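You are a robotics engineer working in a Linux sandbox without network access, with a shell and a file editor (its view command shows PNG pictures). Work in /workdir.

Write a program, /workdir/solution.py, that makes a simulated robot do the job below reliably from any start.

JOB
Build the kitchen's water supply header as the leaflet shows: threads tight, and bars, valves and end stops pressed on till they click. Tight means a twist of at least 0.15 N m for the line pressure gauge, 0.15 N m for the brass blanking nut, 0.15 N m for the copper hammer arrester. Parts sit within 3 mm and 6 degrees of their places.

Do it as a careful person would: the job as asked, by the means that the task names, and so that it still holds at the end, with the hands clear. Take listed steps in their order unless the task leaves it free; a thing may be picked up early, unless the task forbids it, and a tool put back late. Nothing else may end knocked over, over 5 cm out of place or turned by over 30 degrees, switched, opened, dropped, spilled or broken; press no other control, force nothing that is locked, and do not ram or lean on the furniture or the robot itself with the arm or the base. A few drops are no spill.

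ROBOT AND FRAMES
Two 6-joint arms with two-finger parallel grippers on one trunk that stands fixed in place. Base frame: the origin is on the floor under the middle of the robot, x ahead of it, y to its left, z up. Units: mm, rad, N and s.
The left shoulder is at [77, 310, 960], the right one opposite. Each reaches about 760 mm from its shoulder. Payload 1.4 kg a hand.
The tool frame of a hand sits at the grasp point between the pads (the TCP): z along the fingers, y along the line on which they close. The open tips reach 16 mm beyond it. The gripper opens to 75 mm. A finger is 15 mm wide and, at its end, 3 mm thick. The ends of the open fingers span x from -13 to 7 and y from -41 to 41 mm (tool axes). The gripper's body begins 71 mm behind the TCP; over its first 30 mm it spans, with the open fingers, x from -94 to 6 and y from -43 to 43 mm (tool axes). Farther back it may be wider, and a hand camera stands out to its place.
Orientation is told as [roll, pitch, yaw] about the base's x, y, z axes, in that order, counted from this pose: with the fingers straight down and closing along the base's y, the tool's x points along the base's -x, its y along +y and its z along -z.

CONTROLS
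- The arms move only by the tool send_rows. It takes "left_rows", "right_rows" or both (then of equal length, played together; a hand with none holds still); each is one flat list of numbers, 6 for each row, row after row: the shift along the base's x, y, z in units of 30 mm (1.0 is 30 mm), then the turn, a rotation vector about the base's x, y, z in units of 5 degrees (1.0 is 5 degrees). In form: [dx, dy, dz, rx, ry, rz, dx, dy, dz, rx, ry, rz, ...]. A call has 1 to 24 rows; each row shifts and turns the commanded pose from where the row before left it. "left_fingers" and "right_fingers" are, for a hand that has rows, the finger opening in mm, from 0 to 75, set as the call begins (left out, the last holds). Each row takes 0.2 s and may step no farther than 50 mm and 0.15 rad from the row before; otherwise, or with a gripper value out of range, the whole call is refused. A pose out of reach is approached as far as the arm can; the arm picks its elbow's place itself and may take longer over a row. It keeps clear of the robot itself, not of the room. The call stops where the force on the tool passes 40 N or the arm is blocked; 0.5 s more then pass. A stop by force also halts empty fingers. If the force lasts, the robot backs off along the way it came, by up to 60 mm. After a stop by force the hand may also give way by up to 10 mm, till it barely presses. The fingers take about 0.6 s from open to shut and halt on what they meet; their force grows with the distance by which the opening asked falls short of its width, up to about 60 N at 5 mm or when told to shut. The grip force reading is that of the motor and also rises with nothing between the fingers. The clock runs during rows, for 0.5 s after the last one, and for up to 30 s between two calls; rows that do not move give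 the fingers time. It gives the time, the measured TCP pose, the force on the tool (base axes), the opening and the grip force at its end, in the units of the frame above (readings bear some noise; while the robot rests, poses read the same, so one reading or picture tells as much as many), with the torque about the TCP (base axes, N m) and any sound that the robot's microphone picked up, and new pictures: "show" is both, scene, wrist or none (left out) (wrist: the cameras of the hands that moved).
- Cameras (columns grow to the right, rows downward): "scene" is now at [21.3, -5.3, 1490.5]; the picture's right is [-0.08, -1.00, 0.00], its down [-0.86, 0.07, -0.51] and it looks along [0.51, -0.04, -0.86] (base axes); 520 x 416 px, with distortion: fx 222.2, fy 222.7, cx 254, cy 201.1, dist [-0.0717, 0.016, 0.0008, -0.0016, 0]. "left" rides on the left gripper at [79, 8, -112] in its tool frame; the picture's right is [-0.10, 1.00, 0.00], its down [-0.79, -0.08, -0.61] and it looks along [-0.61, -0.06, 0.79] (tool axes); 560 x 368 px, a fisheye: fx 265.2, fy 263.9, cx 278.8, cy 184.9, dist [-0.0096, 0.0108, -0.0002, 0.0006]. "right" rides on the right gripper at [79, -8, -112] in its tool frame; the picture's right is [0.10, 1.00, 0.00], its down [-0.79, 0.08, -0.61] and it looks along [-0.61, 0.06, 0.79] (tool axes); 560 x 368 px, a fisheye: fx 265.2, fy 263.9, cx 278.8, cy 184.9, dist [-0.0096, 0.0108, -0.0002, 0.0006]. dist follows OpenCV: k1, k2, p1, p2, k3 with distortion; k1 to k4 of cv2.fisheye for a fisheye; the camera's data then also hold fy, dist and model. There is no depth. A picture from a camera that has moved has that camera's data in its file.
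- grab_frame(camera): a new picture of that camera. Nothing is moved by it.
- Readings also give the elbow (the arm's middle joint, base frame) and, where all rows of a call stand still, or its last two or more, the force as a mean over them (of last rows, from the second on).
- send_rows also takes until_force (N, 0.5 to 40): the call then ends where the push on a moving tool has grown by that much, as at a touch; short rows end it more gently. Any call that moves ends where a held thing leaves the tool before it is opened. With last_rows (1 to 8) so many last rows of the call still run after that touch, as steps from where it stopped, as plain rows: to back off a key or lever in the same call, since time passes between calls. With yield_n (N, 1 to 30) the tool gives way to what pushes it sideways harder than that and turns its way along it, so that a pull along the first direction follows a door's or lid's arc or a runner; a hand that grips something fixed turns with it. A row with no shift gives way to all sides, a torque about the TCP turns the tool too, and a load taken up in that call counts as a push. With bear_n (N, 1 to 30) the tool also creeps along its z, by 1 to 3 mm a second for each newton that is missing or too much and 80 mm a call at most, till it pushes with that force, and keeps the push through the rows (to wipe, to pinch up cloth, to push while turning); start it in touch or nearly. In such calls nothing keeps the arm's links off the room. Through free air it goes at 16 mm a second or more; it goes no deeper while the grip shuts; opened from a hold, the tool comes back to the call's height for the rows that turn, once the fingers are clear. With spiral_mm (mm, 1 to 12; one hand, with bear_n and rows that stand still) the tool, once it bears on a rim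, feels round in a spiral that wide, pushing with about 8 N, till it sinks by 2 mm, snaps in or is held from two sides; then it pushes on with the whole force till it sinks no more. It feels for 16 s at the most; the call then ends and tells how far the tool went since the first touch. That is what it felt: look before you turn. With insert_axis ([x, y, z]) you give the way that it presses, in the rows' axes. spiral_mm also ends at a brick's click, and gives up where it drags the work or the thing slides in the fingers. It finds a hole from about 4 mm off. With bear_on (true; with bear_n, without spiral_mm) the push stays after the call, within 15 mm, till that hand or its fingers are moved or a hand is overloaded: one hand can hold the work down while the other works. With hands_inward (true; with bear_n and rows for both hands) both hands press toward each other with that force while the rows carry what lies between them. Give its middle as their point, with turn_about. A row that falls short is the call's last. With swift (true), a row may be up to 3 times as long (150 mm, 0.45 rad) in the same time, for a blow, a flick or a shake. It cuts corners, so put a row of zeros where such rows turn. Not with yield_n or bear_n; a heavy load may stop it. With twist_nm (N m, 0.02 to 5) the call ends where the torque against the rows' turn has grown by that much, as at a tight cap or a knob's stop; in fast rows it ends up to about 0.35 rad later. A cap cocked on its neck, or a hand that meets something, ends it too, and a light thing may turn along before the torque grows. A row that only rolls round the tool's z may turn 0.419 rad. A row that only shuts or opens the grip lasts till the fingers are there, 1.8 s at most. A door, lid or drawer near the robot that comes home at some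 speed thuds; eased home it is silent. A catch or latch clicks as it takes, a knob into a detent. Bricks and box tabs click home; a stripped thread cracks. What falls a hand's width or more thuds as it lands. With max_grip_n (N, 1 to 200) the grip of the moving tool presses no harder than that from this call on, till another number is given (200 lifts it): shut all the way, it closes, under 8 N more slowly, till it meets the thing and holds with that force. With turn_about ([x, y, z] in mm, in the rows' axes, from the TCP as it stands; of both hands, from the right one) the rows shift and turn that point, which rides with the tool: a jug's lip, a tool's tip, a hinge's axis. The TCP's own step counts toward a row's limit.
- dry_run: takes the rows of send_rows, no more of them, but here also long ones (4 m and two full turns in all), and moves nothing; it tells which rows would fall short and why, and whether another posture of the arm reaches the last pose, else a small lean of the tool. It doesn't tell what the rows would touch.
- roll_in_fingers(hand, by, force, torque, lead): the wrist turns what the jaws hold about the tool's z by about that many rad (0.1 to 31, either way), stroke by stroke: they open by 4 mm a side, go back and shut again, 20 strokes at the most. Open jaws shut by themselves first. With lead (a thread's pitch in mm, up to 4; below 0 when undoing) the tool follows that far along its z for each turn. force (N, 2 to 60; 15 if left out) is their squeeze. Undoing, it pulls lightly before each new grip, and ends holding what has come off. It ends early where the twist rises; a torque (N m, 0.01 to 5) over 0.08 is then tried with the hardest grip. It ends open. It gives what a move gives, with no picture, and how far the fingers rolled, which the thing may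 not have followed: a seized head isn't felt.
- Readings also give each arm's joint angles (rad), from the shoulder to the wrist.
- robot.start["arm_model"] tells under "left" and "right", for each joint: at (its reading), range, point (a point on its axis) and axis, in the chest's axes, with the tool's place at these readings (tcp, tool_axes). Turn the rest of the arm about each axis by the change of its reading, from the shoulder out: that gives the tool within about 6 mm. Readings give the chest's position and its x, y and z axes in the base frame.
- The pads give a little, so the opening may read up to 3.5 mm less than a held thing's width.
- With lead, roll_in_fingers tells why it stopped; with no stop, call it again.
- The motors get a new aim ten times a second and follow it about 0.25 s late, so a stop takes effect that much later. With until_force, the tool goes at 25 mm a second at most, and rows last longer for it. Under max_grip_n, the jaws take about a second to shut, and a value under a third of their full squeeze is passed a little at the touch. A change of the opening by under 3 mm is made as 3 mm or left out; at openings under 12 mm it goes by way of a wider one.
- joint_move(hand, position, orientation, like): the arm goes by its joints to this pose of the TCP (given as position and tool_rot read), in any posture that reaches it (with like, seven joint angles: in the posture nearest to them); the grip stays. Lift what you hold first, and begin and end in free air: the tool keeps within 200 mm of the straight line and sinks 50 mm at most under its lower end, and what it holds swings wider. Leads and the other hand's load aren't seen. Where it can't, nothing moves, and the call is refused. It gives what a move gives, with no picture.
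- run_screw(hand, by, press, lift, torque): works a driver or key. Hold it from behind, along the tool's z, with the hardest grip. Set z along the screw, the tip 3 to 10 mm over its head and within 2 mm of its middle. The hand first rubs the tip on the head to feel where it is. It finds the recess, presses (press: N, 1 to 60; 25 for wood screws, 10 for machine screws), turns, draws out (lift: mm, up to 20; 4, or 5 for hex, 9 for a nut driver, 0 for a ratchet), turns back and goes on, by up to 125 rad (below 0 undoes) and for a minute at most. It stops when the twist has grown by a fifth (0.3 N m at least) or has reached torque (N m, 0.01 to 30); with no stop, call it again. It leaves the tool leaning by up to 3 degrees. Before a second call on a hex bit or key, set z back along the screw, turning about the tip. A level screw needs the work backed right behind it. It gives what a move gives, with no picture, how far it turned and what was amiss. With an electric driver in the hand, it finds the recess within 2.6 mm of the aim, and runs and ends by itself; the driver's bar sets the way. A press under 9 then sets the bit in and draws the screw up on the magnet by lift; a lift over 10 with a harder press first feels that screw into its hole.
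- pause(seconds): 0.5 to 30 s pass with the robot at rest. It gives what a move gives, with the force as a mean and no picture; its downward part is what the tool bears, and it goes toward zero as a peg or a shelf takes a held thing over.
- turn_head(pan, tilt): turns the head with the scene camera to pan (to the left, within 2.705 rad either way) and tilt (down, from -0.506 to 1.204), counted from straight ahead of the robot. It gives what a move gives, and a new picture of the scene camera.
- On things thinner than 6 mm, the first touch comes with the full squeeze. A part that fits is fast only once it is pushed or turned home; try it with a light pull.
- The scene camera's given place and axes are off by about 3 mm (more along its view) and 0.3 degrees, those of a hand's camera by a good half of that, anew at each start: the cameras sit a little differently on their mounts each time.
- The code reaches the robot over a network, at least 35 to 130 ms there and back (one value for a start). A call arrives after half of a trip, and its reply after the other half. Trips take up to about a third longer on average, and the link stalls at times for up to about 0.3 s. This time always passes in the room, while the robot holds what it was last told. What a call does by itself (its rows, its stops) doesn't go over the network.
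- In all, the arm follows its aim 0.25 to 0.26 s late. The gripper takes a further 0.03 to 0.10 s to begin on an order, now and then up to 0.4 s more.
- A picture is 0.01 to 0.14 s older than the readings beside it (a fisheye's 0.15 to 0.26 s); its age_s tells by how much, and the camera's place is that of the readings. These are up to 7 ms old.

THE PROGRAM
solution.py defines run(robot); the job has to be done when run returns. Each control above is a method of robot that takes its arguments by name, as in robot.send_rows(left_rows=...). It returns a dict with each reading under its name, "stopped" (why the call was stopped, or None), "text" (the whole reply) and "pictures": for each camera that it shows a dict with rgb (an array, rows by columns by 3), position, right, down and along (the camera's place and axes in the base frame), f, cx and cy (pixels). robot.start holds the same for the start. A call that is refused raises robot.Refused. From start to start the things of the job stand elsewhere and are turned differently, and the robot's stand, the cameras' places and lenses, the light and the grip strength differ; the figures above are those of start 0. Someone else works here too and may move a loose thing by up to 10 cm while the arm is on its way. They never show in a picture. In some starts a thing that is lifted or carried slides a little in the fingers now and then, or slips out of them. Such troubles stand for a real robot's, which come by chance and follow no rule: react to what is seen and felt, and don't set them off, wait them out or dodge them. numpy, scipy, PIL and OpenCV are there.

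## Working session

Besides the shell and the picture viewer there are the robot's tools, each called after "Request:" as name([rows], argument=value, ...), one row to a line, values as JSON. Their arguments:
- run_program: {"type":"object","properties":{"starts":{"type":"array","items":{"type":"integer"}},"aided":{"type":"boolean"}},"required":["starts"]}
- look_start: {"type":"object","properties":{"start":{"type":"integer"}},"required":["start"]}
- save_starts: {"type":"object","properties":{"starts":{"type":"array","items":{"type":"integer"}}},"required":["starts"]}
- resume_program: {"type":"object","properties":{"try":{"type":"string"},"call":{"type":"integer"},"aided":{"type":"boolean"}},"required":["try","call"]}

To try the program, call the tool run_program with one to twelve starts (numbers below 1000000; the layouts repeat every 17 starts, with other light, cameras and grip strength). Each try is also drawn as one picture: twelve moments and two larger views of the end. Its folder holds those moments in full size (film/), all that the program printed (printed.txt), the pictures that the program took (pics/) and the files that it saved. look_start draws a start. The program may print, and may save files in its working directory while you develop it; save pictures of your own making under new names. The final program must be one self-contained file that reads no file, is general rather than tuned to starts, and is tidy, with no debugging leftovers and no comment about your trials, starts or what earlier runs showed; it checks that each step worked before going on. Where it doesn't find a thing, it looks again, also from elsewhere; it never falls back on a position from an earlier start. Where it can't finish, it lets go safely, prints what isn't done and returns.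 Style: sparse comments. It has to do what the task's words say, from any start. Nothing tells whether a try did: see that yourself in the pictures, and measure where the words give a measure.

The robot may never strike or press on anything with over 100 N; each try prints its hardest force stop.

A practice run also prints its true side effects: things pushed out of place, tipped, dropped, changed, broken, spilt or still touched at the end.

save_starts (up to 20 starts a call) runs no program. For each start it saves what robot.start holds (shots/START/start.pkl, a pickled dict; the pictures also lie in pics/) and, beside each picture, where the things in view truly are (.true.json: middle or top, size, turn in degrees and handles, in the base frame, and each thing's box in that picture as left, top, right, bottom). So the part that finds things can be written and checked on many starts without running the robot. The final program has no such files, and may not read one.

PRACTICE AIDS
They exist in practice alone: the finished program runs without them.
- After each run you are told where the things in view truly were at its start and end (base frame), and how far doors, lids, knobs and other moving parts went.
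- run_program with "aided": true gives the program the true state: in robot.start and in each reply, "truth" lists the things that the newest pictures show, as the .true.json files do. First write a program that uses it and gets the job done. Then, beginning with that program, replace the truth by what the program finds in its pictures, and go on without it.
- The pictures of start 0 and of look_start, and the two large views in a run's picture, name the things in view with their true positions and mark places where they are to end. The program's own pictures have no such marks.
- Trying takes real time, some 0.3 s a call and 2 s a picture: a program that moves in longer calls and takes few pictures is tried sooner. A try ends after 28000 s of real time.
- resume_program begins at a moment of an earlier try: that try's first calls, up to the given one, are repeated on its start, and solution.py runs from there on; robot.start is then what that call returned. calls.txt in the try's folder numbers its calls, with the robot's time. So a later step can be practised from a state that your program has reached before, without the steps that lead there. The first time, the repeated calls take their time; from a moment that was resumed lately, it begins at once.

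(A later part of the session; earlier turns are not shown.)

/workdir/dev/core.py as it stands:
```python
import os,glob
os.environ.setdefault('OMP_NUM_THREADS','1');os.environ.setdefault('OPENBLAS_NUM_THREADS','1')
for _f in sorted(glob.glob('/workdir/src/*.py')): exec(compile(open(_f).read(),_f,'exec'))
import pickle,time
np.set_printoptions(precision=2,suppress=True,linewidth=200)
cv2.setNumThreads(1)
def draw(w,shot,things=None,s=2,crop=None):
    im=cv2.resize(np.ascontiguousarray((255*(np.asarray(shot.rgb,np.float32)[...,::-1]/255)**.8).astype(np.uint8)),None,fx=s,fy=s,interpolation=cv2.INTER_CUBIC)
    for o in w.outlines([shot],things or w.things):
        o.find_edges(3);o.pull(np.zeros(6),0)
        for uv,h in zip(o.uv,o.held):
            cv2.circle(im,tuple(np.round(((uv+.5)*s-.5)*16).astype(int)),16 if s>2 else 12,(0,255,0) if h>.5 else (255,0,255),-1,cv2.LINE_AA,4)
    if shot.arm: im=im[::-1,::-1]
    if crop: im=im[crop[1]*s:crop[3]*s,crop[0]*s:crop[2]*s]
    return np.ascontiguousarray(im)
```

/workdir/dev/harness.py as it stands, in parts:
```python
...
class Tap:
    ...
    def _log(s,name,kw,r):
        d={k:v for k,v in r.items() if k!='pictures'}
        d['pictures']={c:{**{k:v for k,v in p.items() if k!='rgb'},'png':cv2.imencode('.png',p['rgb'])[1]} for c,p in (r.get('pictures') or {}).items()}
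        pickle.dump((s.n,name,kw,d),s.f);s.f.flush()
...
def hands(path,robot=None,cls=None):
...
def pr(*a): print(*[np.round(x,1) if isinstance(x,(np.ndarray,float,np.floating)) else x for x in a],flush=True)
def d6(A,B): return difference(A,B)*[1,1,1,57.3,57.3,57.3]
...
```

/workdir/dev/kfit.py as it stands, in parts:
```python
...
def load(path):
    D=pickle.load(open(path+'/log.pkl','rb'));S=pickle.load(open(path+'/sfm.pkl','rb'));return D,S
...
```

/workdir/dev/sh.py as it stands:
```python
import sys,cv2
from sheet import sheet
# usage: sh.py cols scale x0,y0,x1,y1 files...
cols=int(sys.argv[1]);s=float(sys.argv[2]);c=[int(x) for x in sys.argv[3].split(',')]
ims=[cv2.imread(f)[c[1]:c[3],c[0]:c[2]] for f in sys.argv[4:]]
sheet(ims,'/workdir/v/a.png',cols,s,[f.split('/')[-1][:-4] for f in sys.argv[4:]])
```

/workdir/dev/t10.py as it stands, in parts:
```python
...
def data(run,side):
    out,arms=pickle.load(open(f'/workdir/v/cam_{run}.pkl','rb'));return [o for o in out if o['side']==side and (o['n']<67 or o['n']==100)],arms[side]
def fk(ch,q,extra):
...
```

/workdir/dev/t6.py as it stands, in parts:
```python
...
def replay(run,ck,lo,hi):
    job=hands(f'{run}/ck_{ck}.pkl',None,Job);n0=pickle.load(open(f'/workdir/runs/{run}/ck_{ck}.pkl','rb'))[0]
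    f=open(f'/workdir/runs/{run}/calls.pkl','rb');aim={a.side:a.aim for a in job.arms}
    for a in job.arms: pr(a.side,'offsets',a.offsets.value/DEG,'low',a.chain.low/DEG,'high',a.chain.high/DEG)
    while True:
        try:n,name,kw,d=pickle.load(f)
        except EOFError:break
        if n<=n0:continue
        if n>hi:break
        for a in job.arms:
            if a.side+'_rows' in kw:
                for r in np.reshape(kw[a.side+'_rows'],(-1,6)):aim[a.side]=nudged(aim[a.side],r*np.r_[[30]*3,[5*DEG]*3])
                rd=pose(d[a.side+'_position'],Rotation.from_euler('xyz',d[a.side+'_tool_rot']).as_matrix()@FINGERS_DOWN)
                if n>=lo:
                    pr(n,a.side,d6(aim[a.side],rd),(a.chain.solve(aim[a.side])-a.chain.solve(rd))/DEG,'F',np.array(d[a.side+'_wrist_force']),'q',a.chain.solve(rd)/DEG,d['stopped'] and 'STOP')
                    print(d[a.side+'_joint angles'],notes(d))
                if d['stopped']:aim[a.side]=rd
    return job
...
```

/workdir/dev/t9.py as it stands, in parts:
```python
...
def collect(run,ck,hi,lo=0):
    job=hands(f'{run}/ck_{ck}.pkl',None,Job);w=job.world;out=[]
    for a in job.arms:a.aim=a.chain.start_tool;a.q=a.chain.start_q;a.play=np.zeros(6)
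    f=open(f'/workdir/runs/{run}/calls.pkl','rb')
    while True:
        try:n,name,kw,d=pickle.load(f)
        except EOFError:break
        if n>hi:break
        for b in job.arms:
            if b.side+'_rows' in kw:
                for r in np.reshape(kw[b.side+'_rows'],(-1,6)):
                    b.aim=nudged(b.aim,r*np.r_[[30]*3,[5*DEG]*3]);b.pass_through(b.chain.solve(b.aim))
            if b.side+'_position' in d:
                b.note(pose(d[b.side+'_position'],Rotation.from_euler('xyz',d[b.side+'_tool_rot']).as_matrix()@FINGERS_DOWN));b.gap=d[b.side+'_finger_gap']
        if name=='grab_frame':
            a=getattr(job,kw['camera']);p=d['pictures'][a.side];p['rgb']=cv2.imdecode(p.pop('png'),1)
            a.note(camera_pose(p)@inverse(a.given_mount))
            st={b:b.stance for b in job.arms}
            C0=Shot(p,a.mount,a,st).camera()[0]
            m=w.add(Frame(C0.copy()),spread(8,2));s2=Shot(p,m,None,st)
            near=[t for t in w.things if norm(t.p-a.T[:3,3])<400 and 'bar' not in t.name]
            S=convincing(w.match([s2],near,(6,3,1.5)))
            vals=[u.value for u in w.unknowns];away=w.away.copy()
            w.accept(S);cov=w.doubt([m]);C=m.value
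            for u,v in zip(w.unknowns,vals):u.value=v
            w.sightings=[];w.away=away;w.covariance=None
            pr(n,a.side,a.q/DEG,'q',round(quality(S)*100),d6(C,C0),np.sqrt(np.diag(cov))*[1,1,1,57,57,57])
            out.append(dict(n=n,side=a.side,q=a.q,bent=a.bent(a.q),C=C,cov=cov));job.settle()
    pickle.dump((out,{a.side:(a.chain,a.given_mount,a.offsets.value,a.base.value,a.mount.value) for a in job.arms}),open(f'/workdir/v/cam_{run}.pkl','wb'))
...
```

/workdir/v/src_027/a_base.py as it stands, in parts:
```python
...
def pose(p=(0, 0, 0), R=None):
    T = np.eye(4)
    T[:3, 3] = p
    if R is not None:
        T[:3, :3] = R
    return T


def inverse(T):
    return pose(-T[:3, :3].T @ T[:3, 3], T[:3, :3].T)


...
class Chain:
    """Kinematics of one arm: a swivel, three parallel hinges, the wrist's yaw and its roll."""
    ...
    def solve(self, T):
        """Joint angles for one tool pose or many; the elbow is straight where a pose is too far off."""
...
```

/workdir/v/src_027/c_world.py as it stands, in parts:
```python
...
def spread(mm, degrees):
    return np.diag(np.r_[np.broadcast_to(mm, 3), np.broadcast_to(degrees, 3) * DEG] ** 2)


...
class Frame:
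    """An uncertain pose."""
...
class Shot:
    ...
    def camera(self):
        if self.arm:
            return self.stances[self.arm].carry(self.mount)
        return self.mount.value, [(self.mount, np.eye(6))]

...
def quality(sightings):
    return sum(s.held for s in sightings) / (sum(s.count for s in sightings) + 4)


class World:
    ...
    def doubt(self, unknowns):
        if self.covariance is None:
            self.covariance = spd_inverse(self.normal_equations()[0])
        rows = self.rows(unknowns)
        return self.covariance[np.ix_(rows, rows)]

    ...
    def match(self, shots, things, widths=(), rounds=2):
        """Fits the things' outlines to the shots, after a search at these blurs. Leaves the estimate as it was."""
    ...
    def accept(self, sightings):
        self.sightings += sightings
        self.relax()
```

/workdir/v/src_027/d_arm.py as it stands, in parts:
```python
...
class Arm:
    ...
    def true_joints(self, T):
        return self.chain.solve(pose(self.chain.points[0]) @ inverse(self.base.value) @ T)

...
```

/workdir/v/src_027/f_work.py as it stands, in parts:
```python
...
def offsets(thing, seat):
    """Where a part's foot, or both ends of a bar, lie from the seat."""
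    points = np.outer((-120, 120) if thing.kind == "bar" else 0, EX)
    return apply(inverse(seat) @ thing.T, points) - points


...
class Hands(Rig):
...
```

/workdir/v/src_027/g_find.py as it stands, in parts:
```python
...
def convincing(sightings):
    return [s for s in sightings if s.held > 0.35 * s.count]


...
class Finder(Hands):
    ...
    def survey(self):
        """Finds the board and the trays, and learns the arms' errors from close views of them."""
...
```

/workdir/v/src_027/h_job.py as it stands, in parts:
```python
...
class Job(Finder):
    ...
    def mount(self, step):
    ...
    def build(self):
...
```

```bash
cd /workdir; cat > dev/replay.py <<'EOF'
from harness import *
class Replay:
    class Refused(Exception):pass
    def __init__(s,run,n=0):
        s.f=open(f'/workdir/runs/{run}/calls.pkl','rb');s.start=s.read()[3];s.n=n;s.t=0;s.truth=None;s.last=None;s.kw=None;s.drift=0
    def read(s):
        try:x=pickle.load(s.f)
        except EOFError:raise KeyboardInterrupt
        for p in x[3]['pictures'].values():p['rgb']=cv2.imdecode(p.pop('png'),1)
        return x
    def __getattr__(s,name):
        def f(**kw):
            s.n+=1
            while (x:=s.read())[0]<s.n:pass
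            if x[1]!=name:print('DIVERGED',s.n,name,x[1]);raise KeyboardInterrupt
            s.last=r=x[3];s.kw=x[2];s.t=r.get('time',s.t);s.truth=r.get('truth') or s.truth
            return r
        return f
def replay(run,ck=None):
    Hands.shown=lambda *a:None;Hands.trace=lambda *a:None
    if ck is None:return Job(Replay(run))
    n=pickle.load(open(f'/workdir/runs/{run}/ck_{ck}.pkl','rb'))[0]
    job=hands(f'{run}/ck_{ck}.pkl');job.robot=Replay(run,n);return job
def camfit(job,shot,skip=()):
    """camera pose against the things around, leaving the world untouched"""
    w=copy.copy(job.world);w.unknowns=w.unknowns[:];w.sightings=w.sightings[:];w.random=np.random.default_rng(1)
    vals=[u.value for u in w.unknowns];C0=shot.camera()[0]
    m=w.add(Frame(C0.copy()),spread(6,1.2));s2=copy.copy(shot);s2.mount,s2.arm=m,None
    near=[t for t in w.things if norm(t.p-C0[:3,3])<350+t.shape.reach and not t.holder and t not in skip]
    S=convincing(w.match([s2],near,(6,3,1.5)));w.accept(S);C=m.value;sd=np.sqrt(np.diag(w.doubt([m])))
    for u,v in zip(job.world.unknowns,vals):u.value=v
    return C0,C,quality(S),sd
EOF
cat > dev/t11.py <<'EOF'
from replay import *
job=replay(sys.argv[1],sys.argv[2]);end=int(sys.argv[3])
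sh=Job.shoot
def shoot(s,a):
    shot=sh(s,a)
    if s.robot.n>end:raise KeyboardInterrupt
    C0,C,q,sd=camfit(s,shot,[t for t in s.parts if t.kind in THREADED])
    T=a.T;Tt=C@inverse(C0)@T
    pr(s.robot.n,a.side[0],'q',a.q/DEG,'strain',(a.chain.solve(a.aim)-a.q)/DEG,'Q',round(q*100),'tcp err',d6(Tt,T),'dq',(a.true_joints(Tt)-a.true_joints(T))/DEG)
    return shot
Job.shoot=shoot
try:job.build()
except KeyboardInterrupt:pass
for a in job.arms:pr(a.side,a.offsets.value/DEG,a.chain.low/DEG,a.chain.high/DEG)
EOF
cd dev; python3 t11.py 027_start99 01 300 | cut -c1-220
```

```text
145 l q [ -3.   67.   50.6  35.2  46.4 -57.6] strain [ 0.1  0.5  0.3 -0.3 -0.3 -0.1] Q 58 tcp err [-0.2 -1.9 -1.   0.   0.3 -0.1] dq [ 0.2  0.3 -0.4  0.3  0.1  0.2]
151 l q [ 29.4  58.2  59.5  14.8 104.1   9.1] strain [ 0.   0.4 -0.2 -0.6  0.2  0.1] Q 63 tcp err [-0.9 -2.2 -0.7 -0.   0.1 -0.4] dq [ 0.2  0.1 -0.1  0.  -0.2 -0.1]
158 l q [ 29.1  59.4  59.9  13.7 103.2   8.2] strain [-0.   2.   1.3  2.8 -0.5  0.2] Q 62 tcp err [ 0.2  0.7 -0.5  0.1 -0.1  0.1] dq [-0.   0.   0.1 -0.2  0.1 -0.1]
160 l q [ 20.7  67.4  42.3  30.5  63.7 -31.6] strain [-0.2  2.5  0.3  2.1 -0.1 -0.3] Q 61 tcp err [ 0.3 -0.2 -0.2  0.2  0.   0.2] dq [ 0.1  0.2 -0.4  0.2  0.3  0.1]
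166 r q [ 24.9  62.7  45.8  22.4  64.7 -21.1] strain [-0.   0.6 -0.3 -0.2 -0.3  0.3] Q 70 tcp err [-6.5  2.2 -1.7 -0.   0.3  0.1] dq [ 0.4 -1.6  3.5 -1.7  0.2  0.4]
187 r q [ 24.6  64.5  50.5  15.9  64.9 -20.6] strain [-0.2  0.6 -0.1  0.1 -0.3 -0.2] Q 61 tcp err [-5.6  0.4 -1.6  0.1  0.2 -0. ] dq [ 0.2 -1.5  3.2 -1.7  0.   0.3]
the nut has left its thread
191 l q [ 32.5  57.4  39.   48.2 109.8  22.5] strain [ 0.1 -0.1  0.9 -0.8  0.3  0.1] Q 66 tcp err [-0.6 -0.5 -0.7  0.  -0.  -0.1] dq [ 0.1 -0.2  0.5 -0.3  0.  -0. ]
193 l q [ 19.8  53.6  45.5  44.   71.1 -27.4] strain [-0.  -0.  -0.3  0.1 -0.1 -0.1] Q 66 tcp err [-0.9 -0.1 -0.8  0.   0.2  0.1] dq [ 0.1 -0.1  0.4 -0.1  0.1  0.1]
196 r q [ 25.   62.2  47.8  21.   65.  -21.1] strain [-0.1  1.  -1.2  0.3 -0.4  0.3] Q 67 tcp err [-5.   0.8 -1.8 -0.   0.3 -0. ] dq [ 0.3 -1.3  2.8 -1.4  0.1  0.3]
215 r q [ 24.6  64.9  50.7  15.2  65.  -20.9] strain [-0.2  0.4 -0.1  0.2 -0.4 -0.1] Q 64 tcp err [-5.5  0.6 -0.8  0.   0.1 -0. ] dq [ 0.3 -1.6  3.3 -1.8  0.2  0.3]
232 r q [ 24.7  64.2  52.2  14.1  64.7 -20.7] strain [-0.2  0.8 -0.8  0.8 -0.2 -0.2] Q 64 tcp err [-4.9  0.5 -0.5  0.1  0.1  0. ] dq [ 0.2 -1.4  3.  -1.6  0.1  0.3]
the nut has left its thread
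236 l q [ 32.5  55.1  44.3  45.4 109.8  22.7] strain [ 0.1  0.9 -1.1  0.3  0.3  0. ] Q 66 tcp err [-0.5 -0.9  0.5 -0.  -0.  -0.1] dq [ 0.1 -0.1  0.  -0.  -0.  -0. ]
238 l q [ 20.   53.5  46.6  43.3  71.1 -27.3] strain [-0.1 -0.3  0.1 -0.1 -0.2 -0.2] Q 65 tcp err [-0.4 -0.6 -0.7  0.   0.   0.1] dq [ 0.1 -0.1  0.3 -0.3  0.1  0.2]
241 r q [ 24.8  63.8  44.5  22.8  64.7 -21.1] strain [ 0.   0.   1.  -1.1 -0.2  0.3] Q 70 tcp err [-7.9  2.3 -1.8 -0.4  0.1 -0.1] dq [ 0.6 -2.3  4.6 -2.3  0.7  0.4]
260 r q [ 24.5  64.8  51.1  15.2  65.  -20.7] strain [-0.1  0.6 -0.2  0.  -0.3 -0.2] Q 62 tcp err [-5.2  0.5 -0.9  0.1  0.1  0. ] dq [ 0.2 -1.5  3.1 -1.7  0.   0.3]
the nut has left its thread
264 l q [ 32.   56.7  41.5  46.5 109.5  22.2] strain [ 0.3  0.4 -0.2 -0.2  0.4  0.2] Q 65 tcp err [-0.6 -0.7  0.3  0.   0.  -0.1] dq [ 0.1 -0.  -0.1  0.1  0.  -0. ]
266 l q [ 19.9  54.2  46.3  42.9  71.5 -27.3] strain [-0.2 -0.2 -0.6  0.4 -0.4 -0.2] Q 66 tcp err [-0.3 -0.  -0.3 -0.   0.   0.1] dq [ 0.  -0.1  0.2 -0.1  0.   0.1]
269 r q [ 24.9  62.2  47.6  21.   64.8 -21. ] strain [ 0.   1.  -0.7 -0.2 -0.3  0.3] Q 69 tcp err [-5.4  1.4 -1.5 -0.1  0.2 -0. ] dq [ 0.3 -1.4  2.9 -1.4  0.2  0.3]
288 r q [ 24.5  65.   51.   14.8  64.7 -20.9] strain [-0.2  0.4  0.   0.1 -0.3 -0.1] Q 63 tcp err [-5.5  0.5 -0.6  0.1  0.  -0. ] dq [ 0.3 -1.7  3.5 -1.9  0.2  0.3]
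the nut has left its thread
291 r q [ 34.7  53.5  45.4  38.4 106.6  22.6] strain [ 0.2 -1.2  1.7 -1.   0.3  0.5] Q 70 tcp err [-1.7 -0.7 -0.8  0.   0.2  0. ] dq [ 0.  -0.6  1.2 -0.5 -0.1  0.1]
293 r q [ 21.1  50.8  54.7  31.8  65.1 -25.8] strain [-0.2 -0.7  0.3 -0.3 -0.4 -0.3] Q 67 tcp err [-0.9  0.9 -1.4  0.1 -0.1 -0.1] dq [ 0.1 -0.4  1.2 -1.   0.1  0.3]
295 r q [ 24.8  63.2  47.2  20.4  64.7 -21.1] strain [ 0.1  0.5 -0.6  0.2 -0.2  0.3] Q 67 tcp err [-5.1  0.9 -1.1 -0.1  0.3 -0.1] dq [ 0.3 -1.4  2.8 -1.3  0.2  0.3]
left [ 0.2  0.   0.3 -0.3 -0.1  4. ] [-148.  -88.    2.  -88.    2. -118.] [173. 118. 175.  88. 178. 118.]
right [-0.4  0.2 -2.3  6.6 -1.8 -3.8] [-148.  -88.    2.  -88.    2. -118.] [173. 118. 175.  88. 178. 118.]
```

```bash
cd /workdir; cat > dev/t12.py <<'EOF'
from replay import *
run=sys.argv[1];job=replay(run);D=[];survey=[]
sh=Job.shoot
def note(s,a,shot,n,extra):
    C0,C,q,sd=camfit(s,shot,[t for t in s.parts if t.kind in THREADED])
    D.append(dict(n=n,side=a.side,C0=C0,C=C,Q=q,sd=sd,bent=shot.stances[a].q,**extra))
def shoot(s,a):
    shot=sh(s,a)
    extra=dict(q=a.q.copy(),aim=a.chain.solve(a.aim),play=a.play.copy(),load=a.load and a.load.kind,wrench=a.wrench.copy(),pic={k:v for k,v in s.robot.last['pictures'][a.side].items() if k!='rgb'})
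    if s.robot.t>float(sys.argv[2]):raise KeyboardInterrupt
    if not s.parts:survey.append((a,shot,s.robot.n,extra))
    else:
        while survey:note(s,*survey.pop(0)) if survey[0][1].stances[survey[0][0]].slack in s.world.unknowns else survey.pop(0)
        note(s,a,shot,s.robot.n,extra)
    return shot
Job.shoot=shoot
rv=Job.review
def review(s,shots):
    rv(s,shots)
    while survey:note(s,*survey.pop(0))
Job.review=review
try:job.build()
except (KeyboardInterrupt,Trouble):pass
pickle.dump((D,{a.side:(a.chain,a.offsets.value,a.base.value,a.mount.value,a.given_mount) for a in job.arms}),open(f'/workdir/v/cam_{run}.pkl','wb'))
print(run,len(D),[np.round(a.offsets.value/DEG,1) for a in job.arms])
EOF
cd dev; (python3 t12.py 027_start99 700; python3 t12.py 027_start91 520; python3 t12.py 027_start97 1300 ) 2>&1 | grep "^027\|Error\|DIV" & (python3 t12.py 027_start94 1300; python3 t12.py 027_start90 1000) 2>&1 | grep "^027\|Error\|DIV"; wait
```

```text
027_start94 117 [array([-0.3,  0.3, -0.1,  1.9, -0.3,  2.9]), array([-0.1, -0.4, -0.2, -1.9, -2.2, -2. ])]
027_start90 95 [array([0.8, 0.6, 0.5, 0. , 3.2, 1.4]), array([-0. , -0.6,  0.3, -1. , -0.3,  1.8])]
027_start99 78 [array([ 0.2,  0. ,  0.3, -0.4, -0.1,  4. ]), array([-0.4,  0.3, -2.5,  6.7, -1.8, -3.8])]
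027_start91 54 [array([-0.3,  0.6, -0.4,  0.2, -0.9, -6. ]), array([ 0.2,  0.4, -0.4,  3.9,  0.1, -2.1])]
027_start97 127 [array([-0.3, -0.1, -0.4,  2.2, -0.6,  0.4]), array([ 0.2, -0. , -0.5,  0.8,  0.9, -3.2])]
```

```bash
cd /workdir/dev; cat > t13.py <<'EOF'
from harness import *
D,A=pickle.load(open(f'/workdir/v/cam_{sys.argv[1]}.pkl','rb'))
for d in D:
    if d['side'][0] not in sys.argv[2]:continue
    ch,off,base,mount,gm=A[d['side']]
    T0=d['C0']@inverse(mount);T=d['C']@inverse(mount)
    e=d6(T,T0)
    if len(sys.argv)>3 and norm(e[:3])<float(sys.argv[3]):continue
    pr(d['n'],d['side'][0],np.round(d['q']/DEG).astype(int),'Q',round(d['Q']*100),'err',e,'sd',d['sd'][:3],d['load'] or '',d['wrench'][2] or '')
EOF
python3 t13.py 027_start99 r; for r in 94 90 91 97; do echo == $r; python3 t13.py 027_start$r lr 2.8; done
```

```text
26 r [29 47 50 55 90 -1] Q 76 err [ 0.3 -0.1 -0.2  0.   0.  -0. ] sd [2.2 2.4 0.4]  
28 r [ 26  54  49  34  73 -19] Q 78 err [-0.8 -0.3 -0.3  0.1 -0.3 -0. ] sd [2.2 2.6 0.5]  
30 r [ 33  57  50  28 118  31] Q 73 err [-0.3 -0.1  0.   0.  -0.2  0. ] sd [2.2 2.5 0.4]  
32 r [36 55 57 24 98 12] Q 75 err [ 0.2 -0.1  0.1 -0.   0.1  0. ] sd [2.2 2.4 0.4]  
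34 r [34 39 74 58 90 -8] Q 72 err [ 0.   0.  -0.1 -0.  -0.  -0. ] sd [2.3 2.3 0.5]  
36 r [  5  31  87  25  77 -18] Q 73 err [-0.   0.1 -0.  -0.   0.  -0. ] sd [2.4 2.4 0.5]  
38 r [  6  34  80  37 109  36] Q 75 err [ 0.2 -0.1 -0.1  0.   0.   0. ] sd [2.3 2.4 0.5]  
40 r [ 5 31 82 58 92  8] Q 71 err [ 0.   0.1  0.  -0.   0.   0. ] sd [2.4 2.3 0.5]  
42 r [ 12  22 101  53  91  40] Q 72 err [-0.2  0.1  0.1 -0.  -0.1 -0. ] sd [2.3 2.2 0.5]  
44 r [ -3  23  99  50  89 -30] Q 69 err [ 0.1 -0.   0.2  0.   0.1  0. ] sd [2.6 2.3 0.5]  
52 r [  6  24 104  47  92   9] Q 70 err [-1.5  0.9  1.2  0.3 -0.   0. ] sd [2.1 1.7 0.5]  
54 r [  0  12 117  50  72 -97] Q 72 err [ 0.5  0.2 -0.6 -0.  -0.1 -0. ] sd [2.3 1.8 0.4]  
106 r [-12  51  69  50  47 -79] Q 69 err [ 0.2  1.1 -0.1 -0.1  0.2 -0.1] sd [2.1 1.3 0.4]  
113 r [ 44  54  60  36 131  58] Q 73 err [ 2.3  0.2 -0.9 -0.2 -0.   0.1] sd [1.3 1.3 0.3] bar 
117 r [ 43  55  61  35 128  57] Q 73 err [ 0.1  0.5  0.5 -0.  -0.   0.2] sd [1.3 1.3 0.3] bar -1.0
120 r [ 42  54  58  38 128  57] Q 74 err [ 0.7  0.3 -1.1  0.   0.1  0. ] sd [1.3 1.3 0.3] bar 
126 r [ 43  55  61  35 127  57] Q 73 err [ 0.2 -0.2  0.9 -0.1 -0.   0.1] sd [1.3 1.3 0.3] bar -1.0
129 r [ 43  54  58  38 128  57] Q 74 err [ 0.9  0.5 -0.8  0.   0.   0.1] sd [1.3 1.3 0.3] bar 
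132 r [ 43  55  62  33 127  56] Q 71 err [ 0.3 -0.8  0.  -0.   0.2  0. ] sd [1.3 1.3 0.3] bar -1.0
134 r [ 43  55  63  33 127  57] Q 71 err [-0.1 -0.6 -1.7 -0.1  0.1  0. ] sd [1.3 1.3 0.3] bar 
142 r [ 43  53  61  35 128  56] Q 71 err [ 0.9 -0.4  0.5 -0.  -0.1 -0. ] sd [1.3 1.3 0.3]  
166 r [ 25  63  46  22  65 -21] Q 70 err [-6.5  2.2 -1.7 -0.   0.3  0.1] sd [1.4 1.4 0.3]  
187 r [ 25  64  50  16  65 -21] Q 61 err [-5.6  0.4 -1.6  0.1  0.2 -0. ] sd [1.4 1.4 0.3]  
196 r [ 25  62  48  21  65 -21] Q 67 err [-5.   0.8 -1.8 -0.   0.3 -0. ] sd [1.3 1.2 0.3]  
215 r [ 25  65  51  15  65 -21] Q 64 err [-5.5  0.6 -0.8  0.   0.1 -0. ] sd [1.3 1.2 0.3]  
232 r [ 25  64  52  14  65 -21] Q 64 err [-4.9  0.5 -0.5  0.1  0.1  0. ] sd [1.3 1.2 0.3]  
241 r [ 25  64  44  23  65 -21] Q 70 err [-7.9  2.3 -1.8 -0.4  0.1 -0.1] sd [1.2 1.1 0.3]  
260 r [ 25  65  51  15  65 -21] Q 62 err [-5.2  0.5 -0.9  0.1  0.1  0. ] sd [1.2 1.1 0.3]  
269 r [ 25  62  48  21  65 -21] Q 69 err [-5.4  1.4 -1.5 -0.1  0.2 -0. ] sd [1.2 1.1 0.3]  
288 r [ 25  65  51  15  65 -21] Q 63 err [-5.5  0.5 -0.6  0.1  0.  -0. ] sd [1.2 1.1 0.3]  
291 r [ 35  54  45  38 107  23] Q 70 err [-1.7 -0.7 -0.8  0.   0.2  0. ] sd [1.1 1.  0.3]  
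293 r [ 21  51  55  32  65 -26] Q 67 err [-0.9  0.9 -1.4  0.1 -0.1 -0.1] sd [1.2 1.  0.3]  
295 r [ 25  63  47  20  65 -21] Q 67 err [-5.1  0.9 -1.1 -0.1  0.3 -0.1] sd [1.1 1.  0.3]  
314 r [ 25  65  51  14  65 -21] Q 63 err [-5.1  0.  -0.5 -0.   0.2 -0.1] sd [1.1 1.  0.3]  
317 r [ 35  54  46  38 107  22] Q 70 err [-0.9 -0.5 -0.6 -0.   0.2 -0. ] sd [1.  1.  0.3]  
319 r [ 21  51  55  31  65 -26] Q 67 err [-0.5  1.3 -1.6  0.  -0.  -0.2] sd [1.2 1.  0.3]  
321 r [ 25  64  45  21  65 -21] Q 68 err [-5.   0.1 -0.5 -0.   0.2 -0. ] sd [1.  0.9 0.2]  
341 r [ 25  65  52  15  65 -21] Q 64 err [-4.7  0.3 -0.5 -0.1  0.3 -0. ] sd [1.  0.9 0.2]  
350 r [ 25  65  51  15  65 -21] Q 63 err [-4.8 -0.2 -0.2  0.   0.1 -0.1] sd [1.  0.9 0.2]  
355 r [ 25  65  51  14  65 -21] Q 63 err [-5.  -0.  -0.7 -0.1  0.2 -0.2] sd [1.  0.9 0.2]  
360 r [ 24  65  52  14  65 -21] Q 63 err [-4.6 -0.1 -1.4 -0.1  0.3 -0.1] sd [1.  0.9 0.2]  
369 r [ 25  65  51  15  65 -21] Q 64 err [-5.2  0.2 -0.6  0.   0.1 -0.1] sd [1.  0.9 0.2]  
== 94
586 l [  3  31 100  -3 118  19] Q 63 err [-2.4 -1.7 -1.   0.4 -0.7  0.1] sd [1.5 1.7 0.6]  
== 90
444 r [ 73  49  78  60 153 -85] Q 68 err [-0.3  0.  -3.4  0.1 -0.1  0.1] sd [1.4 1.3 0.4]  
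== 91
== 97
```

```bash
cd /workdir; python3 dev/sh.py 2 0.75 0,0,1120,736 runs/027_start99/ov_0166_right.jpg runs/027_start99/ov_0187_right.jpg; sed -n '160,170p' runs/027_start99/calls.txt | cut -c1-200
```

```text
160 290.4 s grab_frame
161 292.2 s send_rows
162 293.2 s send_rows
163 294.6 s send_rows
164 299.0 s send_rows
165 303.6 s send_rows
166 303.7 s grab_frame
167 305.6 s send_rows
168 306.4 s send_rows
169 307.2 s send_rows
170 308.0 s send_rows
```

View /workdir/v/a.png

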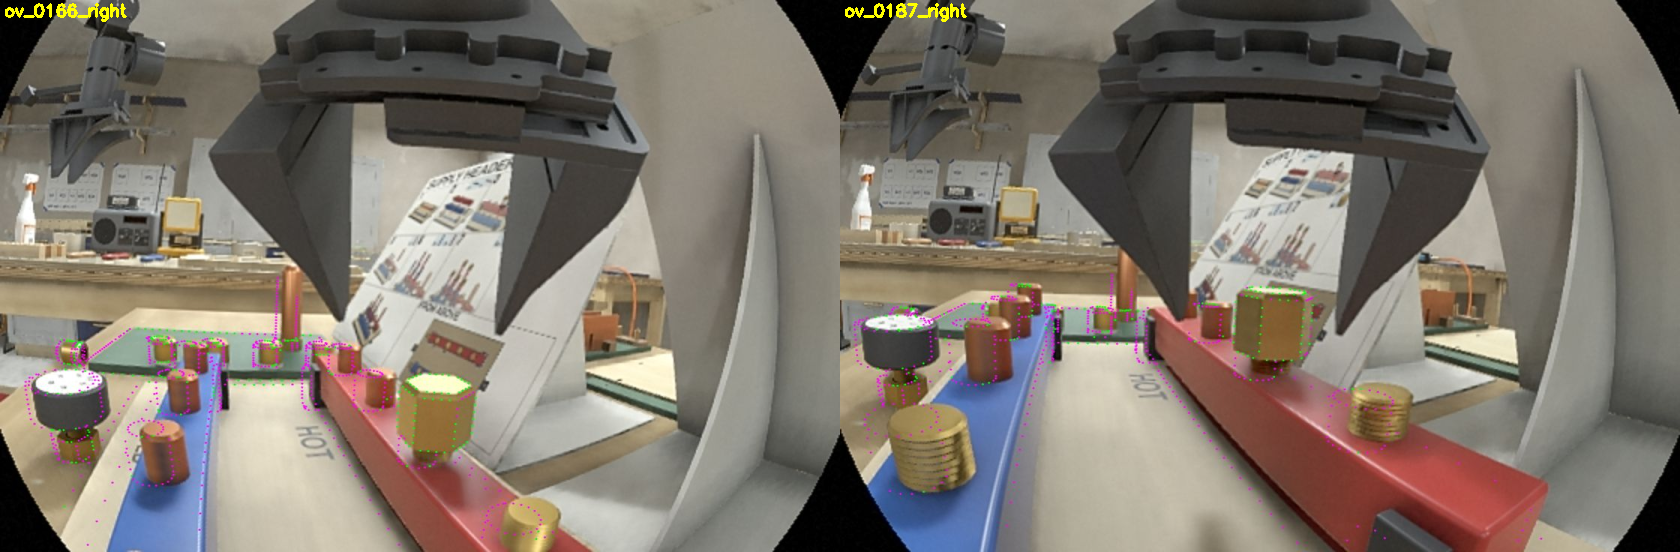

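```bash
cd /workdir/dev; cat > t14.py <<'EOF'
from harness import *
f=open('/workdir/runs/027_start99/calls.pkl','rb');st=pickle.load(f)[3];ch=Chain(st,'right')
while True:
    try:n,name,kw,d=pickle.load(f)
    except EOFError:break
    if n in(25,27,29,31,41,105,112,164,165,167,169,172,186,195,240,290,292,294) and 'right_position' in d:
        T=pose(d['right_position'],Rotation.from_euler('xyz',d['right_tool_rot']).as_matrix()@FINGERS_DOWN)
        J=np.array(d['right_joint angles'])
        pr(n,J/DEG,'diff',(J[Chain.JOINTS]-ch.solve(T))/DEG,d['right_elbow'],np.array(d['right_position']),d.get('chest position'),d['right_wrist_force'])
EOF
python3 t14.py
```

```text
25 [28.9 46.8  0.  50.5 54.8 89.5 -1.2] diff [-0.1 -0.   0.  -0.  -0.1 -0. ] [245.9, -196.9, 1141.2] [529.4 -39.8 936.2] [0.0, -0.1, 960.0] [8.6, 5.4, 1.8]
27 [ 25.6  54.3   0.   48.8  34.   72.5 -19. ] diff [-0.  -0.   0.  -0.1 -0.  -0. ] [271.1, -199.1, 1113.8] [600.8  -0.1 914.7] [0.0, -0.1, 960.0] [-1.0, -0.1, 0.2]
29 [ 32.7  57.3   0.   49.7  27.7 117.6  31.1] diff [ 0.  -0.1  0.1 -0.1 -0.  -0. ] [264.1, -169.0, 1103.0] [623.   -6.3 898.6] [0.0, -0.1, 960.0] [-2.8, -2.6, -0.1]
31 [36.4 54.8  0.  56.9 24.  98.4 12.5] diff [-0.  -0.   0.1 -0.1 -0.  -0. ] [250.1, -160.0, 1112.1] [570.   57.3 876.1] [0.0, -0.1, 960.0] [-2.0, -1.4, 0.1]
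41 [ 12.2  22.1   0.  100.7  53.2  91.4  40.3] diff [ 0.  -0.1  0.   0.   0.   0. ] [177.1, -275.1, 1204.9] [ 388.2 -204.4  879.2] [0.0, -0.1, 960.0] [1.6, -0.2, 0.7]
105 [-12.1  51.1   0.   68.6  50.2  47.1 -78.8] diff [-0.   0.1 -0.3  0.3  0.  -0.1] [280.0, -347.1, 1126.0] [ 565.2 -324.8  833.3] [0.0, -0.1, 960.0] [4.6, -2.2, 0.8]
112 [ 43.6  53.8   0.   60.7  36.4 130.6  58.3] diff [-0.  -0.1  0.  -0.   0.  -0. ] [228.9, -139.1, 1116.0] [527.7  35.6 861.2] [0.0, -0.1, 960.0] [1.1, 0.6, -3.0]
164 [-33.8   2.9   0.  103.7  65.1  89.2 -30.4] diff [-0.   0.1 -0.1  0.1 -0.  -0. ] [88.1, -319.0, 1224.0] [ 283.6 -473.9  967.5] [-0.1, -0.1, 960.0] [1.6, -0.6, -0.4]
165 [ 24.8  62.7   0.   45.8  22.4  64.6 -21. ] diff [-0. -0.  0.  0.  0.  0.] [290.9, -193.0, 1080.9] [629.6  26.2 878.5] [0.0, -0.1, 960.0] [-3.5, -2.5, -0.7]
167 [ 23.7  64.6   0.   51.7  13.5  63.4 -20.4] diff [ 0.   0.  -0.1  0.1 -0.  -0. ] [296.9, -195.9, 1073.0] [635.2  18.6 840. ] [0.0, -0.1, 960.0] [10.4, 4.3, -0.4]
169 [ 23.7  64.5   0.   51.7  13.4  63.3 -20.3] diff [-0.   0.1 -0.  -0.1  0.   0.1] [296.1, -196.1, 1074.0] [634.9  19.7 841.9] [0.0, -0.1, 960.0] [-2.4, -1.2, -1.1]
172 [ 35.7  63.5   0.   52.   15.8 116.8  27.8] diff [ 0.  -0.1  0.1 -0.   0.1 -0. ] [268.1, -150.9, 1078.1] [622.5  34.  844.1] [-0.1, -0.1, 960.0] [-1.6, -2.2, 2.5]
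186 [ 24.5  64.5   0.   50.5  15.9  64.8 -20.6] diff [-0.   0.  -0.   0.1 -0.1 -0.1] [295.0, -193.0, 1074.1] [631.3  22.7 842.2] [0.0, -0.1, 960.0] [0.1, 0.0, -1.5]
195 [ 24.8  62.2   0.   47.9  20.9  64.9 -21.1] diff [ 0.   0.   0.1 -0.1  0.1  0. ] [289.9, -194.1, 1083.0] [628.1  24.6 873. ] [0.0, -0.1, 960.0] [-2.3, -1.1, -0.1]
240 [ 24.8  63.7   0.   44.6  22.8  64.7 -21. ] diff [ 0.1  0.1 -0.2  0.2  0.  -0.1] [292.9, -192.0, 1076.9] [631.5  25.9 874.6] [0.0, -0.1, 960.0] [-12.6, -4.8, 0.1]
290 [ 34.7  53.3   0.   45.7  38.2 106.6  22.6] diff [-0.   0.  -0.2  0.1 -0.  -0. ] [250.8, -168.1, 1117.9] [583.3  24.2 935.7] [0.0, -0.1, 960.0] [0.9, -1.1, 0.3]
292 [ 21.   50.8   0.   54.8  31.7  65.  -25.8] diff [ 0.   0.1  0.  -0.  -0.  -0. ] [270.2, -220.0, 1127.1] [606.5 -33.5 921.6] [0.0, -0.1, 960.0] [1.8, 1.2, 0.4]
294 [ 24.7  63.1   0.   47.3  20.4  64.6 -21.1] diff [-0.   0.   0.  -0.  -0.1 -0. ] [292.0, -193.0, 1080.0] [630.3  25.3 868.6] [0.0, -0.1, 960.0] [3.2, 0.9, -1.5]
```

```bash
cd /workdir; ls; wc -l src/*.py dev/*.py; cat src/a_base.py
```

```text
dev
pics
runs
shots
solution.py
src
start0
up.py
v
   201 src/a_base.py
   233 src/b_shapes.py
   345 src/c_world.py
   314 src/d_arm.py
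   131 src/e_plan.py
   345 src/f_work.py
   287 src/g_find.py
   178 src/h_job.py
    54 dev/ba.py
    36 dev/cam.py
    15 dev/core.py
    29 dev/ex.py
    35 dev/fit2.py
    61 dev/fitdims.py
    97 dev/harness.py
    17 dev/jl.py
    49 dev/kfit.py
    28 dev/kin.py
    33 dev/mock.py
    32 dev/replay.py
    62 dev/sfm.py
     6 dev/sh.py
    20 dev/sheet.py
    53 dev/t1.py
    25 dev/t10.py
    14 dev/t11.py
    25 dev/t12.py
     9 dev/t13.py
     9 dev/t14.py
    15 dev/t2.py
     7 dev/t3.py
    26 dev/t4.py
    20 dev/t5.py
    28 dev/t6.py
    30 dev/t7.py
     6 dev/t8.py
    31 dev/t9.py
    30 dev/world.py
  2936 total
import copy
import itertools

import cv2
import numpy as np
from numpy.linalg import norm
from scipy.spatial import ConvexHull
from scipy.spatial.transform import Rotation

DEG = np.pi / 180
EX, EY, EZ = np.eye(3)
FINGERS_DOWN = np.diag([-1.0, 1.0, -1.0])


# ---------------------------------------------------------------- geometry

def unit(v):
    v = np.asarray(v, float)
    return v / (norm(v, axis=-1, keepdims=True) + 1e-12)


def cross(a, b):
    a, b = np.asarray(a, float), np.asarray(b, float)
    return a[..., [1, 2, 0]] * b[..., [2, 0, 1]] - a[..., [2, 0, 1]] * b[..., [1, 2, 0]]


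def skew(v):
    return np.array([[0, -v[2], v[1]], [v[2], 0, -v[0]], [-v[1], v[0], 0.0]])


def rot(w):
    return cv2.Rodrigues(np.array(w, float))[0]


def rotvec(R):
    return Rotation.from_matrix(R).as_rotvec()


def pose(p=(0, 0, 0), R=None):
    T = np.eye(4)
    T[:3, 3] = p
    if R is not None:
        T[:3, :3] = R
    return T


def inverse(T):
    return pose(-T[:3, :3].T @ T[:3, 3], T[:3, :3].T)


def apply(T, points):
    return np.asarray(points, float) @ T[:3, :3].T + T[:3, 3]


def nudged(T, step):
    return pose(T[:3, 3] + step[:3], rot(step[3:]) @ T[:3, :3])


def shifted(T, shift):
    return pose(T[:3, 3] + shift, T[:3, :3])


def difference(A, B):
    return np.r_[A[:3, 3] - B[:3, 3], rotvec(A[:3, :3] @ B[:3, :3].T)]


def lever(arm):
    """Carries a small shift and turn over to a point that lies `arm` away."""
    M = np.eye(6)
    M[:3, 3:] = -skew(arm)
    return M


def both(R):
    return np.kron(np.eye(2), R)


def upright(p, yaw=0.0):
    return pose(p, rot(EZ * yaw))


def heading(v):
    return np.arctan2(v[1], v[0])


def wrap(angle, period=2 * np.pi):
    return (angle + period / 2) % period - period / 2


def angle_between(a, b):
    return np.arctan2(norm(cross(a, b)), np.dot(a, b))


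def turn_onto(a, b):
    return rot(unit(cross(a, b)) * angle_between(a, b))


def tool_pose(p, yaw, tilt):
    return pose(p, rot(EZ * yaw) @ rot(-EY * tilt) @ FINGERS_DOWN)


def nearest_rotation(M):
    u, _, v = np.linalg.svd(np.array(M, float))
    return u @ v


class Lens:
    def __init__(self, picture):
        self.f = np.array([picture["f"], picture.get("fy", picture["f"])])
        self.c = np.array([picture["cx"], picture["cy"]])
        self.k = np.r_[picture.get("dist", []), np.zeros(5)]
        self.fisheye = picture.get("model") == "fisheye"

    def project(self, X):
        k = self.k
        if self.fisheye:
            r = np.hypot(X[..., 0], X[..., 1]) + 1e-9
            t = np.arctan2(r, X[..., 2])
            s = t * t
            t = t * (1 + s * (k[0] + s * (k[1] + s * (k[2] + s * k[3]))))
            return X[..., :2] * (t / r)[..., None] * self.f + self.c
        z = np.maximum(X[..., 2], 1e-3)
        x, y = np.clip(X[..., 0] / z, -2, 2), np.clip(X[..., 1] / z, -2, 2)
        s = x * x + y * y
        g = 1 + s * (k[0] + s * (k[1] + s * k[4]))
        return np.stack([x * g + 2 * k[2] * x * y + k[3] * (s + 2 * x * x),
                         y * g + 2 * k[3] * x * y + k[2] * (s + 2 * y * y)], -1) * self.f + self.c

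    def rays(self, uv):
        m = (uv - self.c) / self.f
        for _ in range(8):
            if self.fisheye:
                t = norm(m, axis=-1, keepdims=True) + 1e-9
                X = np.concatenate([m * np.sin(t) / t, np.cos(t)], -1)
            else:
                X = np.concatenate([m, np.ones_like(m[..., :1])], -1)
            m = m + (uv - self.project(X)) / self.f
        return unit(X)

    def slopes(self, X):
        return np.stack([self.project(X + 0.05 * e) - self.project(X - 0.05 * e) for e in np.eye(3)], -1) * 10


def camera_pose(picture):
    axes = np.array([picture["right"], picture["down"], picture["along"]], float).T
    return pose(picture["position"], nearest_rotation(axes))


class Chain:
    """Kinematics of one arm: a swivel, three parallel hinges, the wrist's yaw and its roll."""

    JOINTS = [0, 1, 3, 4, 5, 6]
    SQUARE = np.array([0, 90, 90, 0, 90, 0]) * DEG
    LINK_WEIGHTS = np.array([11.8, 9.8, 3.9, 3.9, 6.9])

    def __init__(self, start, side):
        model = start["arm_model"][side]
        chest = np.array(start["chest position"], float)
        self.zero = self.start_q = np.array(model["at"])[self.JOINTS]
        self.low, self.high = np.array(model["range"])[self.JOINTS].T
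        self.points = np.array(model["point"])[self.JOINTS] + chest
        self.axes = unit(np.array(model["axis"])[self.JOINTS])
        self.tool = self.start_tool = pose(model["tcp"] + chest, nearest_rotation(np.array(model["tool_axes"]).T))
        tool, J, p = self.forward(self.SQUARE)
        p[:, 1], p[5, 0] = p[0, 1], p[3, 0]
        self.zero, self.points, self.axes = self.SQUARE, p, np.round(J[3:].T)
        self.tool = pose([tool[0, 3], p[0, 1], tool[2, 3]], FINGERS_DOWN)

    def forward(self, q):
        R, t = np.eye(3), np.zeros(3)
        points, axes = np.empty((6, 3)), np.empty((6, 3))
        for i in range(6):
            points[i], axes[i] = R @ self.points[i] + t, R @ self.axes[i]
            Q = rot(axes[i] * (q[i] - self.zero[i]))
            R, t = Q @ R, Q @ (t - points[i]) + points[i]
        T = pose(t, R) @ self.tool
        return T, np.vstack([cross(axes, T[:3, 3] - points).T, axes.T]), points

    def gravity(self, q):
        T, J, p = self.forward(q)
        centres = np.vstack([(p[1:4] + p[2:5]) / 2, p[5], apply(T, [-35, 0, -95])])
        moments = cross(centres[None] - p[:, None], -EZ) * self.LINK_WEIGHTS[None, :, None] / 1000
        return np.triu(np.einsum("ijk,ki->ij", moments, J[3:]), -1).sum(1)

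    def solve(self, T):
        """Joint angles for one tool pose or many; the elbow is straight where a pose is too far off."""
        p = self.points
        R = T[..., :3, :3] @ FINGERS_DOWN
        wrist = T[..., :3, 3] + R @ ([p[3, 0], p[3, 1], p[4, 2]] - self.tool[:3, 3]) - p[0]
        swivel = np.arctan2(wrist[..., 1], wrist[..., 0])
        c, s = np.cos(swivel)[..., None], np.sin(swivel)[..., None]
        ahead, aside = c * R[..., 0, :] + s * R[..., 1, :], c * R[..., 1, :] - s * R[..., 0, :]
        pitch = np.arctan2(ahead[..., 2], R[..., 2, 2])
        shoulder, upper, fore, neck = (p[i, 0] - p[j, 0] - 1j * (p[i, 2] - p[j, 2]) for i, j in ((1, 0), (2, 1), (3, 2), (4, 3)))
        span = norm(wrist[..., :2], axis=-1) - 1j * wrist[..., 2] - shoulder - 1j * neck.imag * np.exp(1j * pitch)
        elbow = np.arccos(np.clip((abs(span) ** 2 - abs(upper) ** 2 - abs(fore) ** 2) / (2 * abs(upper * fore)), -1, 1))
        second = elbow - np.angle(fore / upper)
        first = np.angle(span / (upper + fore * np.exp(1j * second)))
        turns = [swivel, first, second, wrap(pitch - first - second),
                 -np.arcsin(np.clip(aside[..., 2], -1, 1)), np.arctan2(aside[..., 0], aside[..., 1])]
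        return self.SQUARE + np.stack(turns, -1) * self.axes.sum(1)
```

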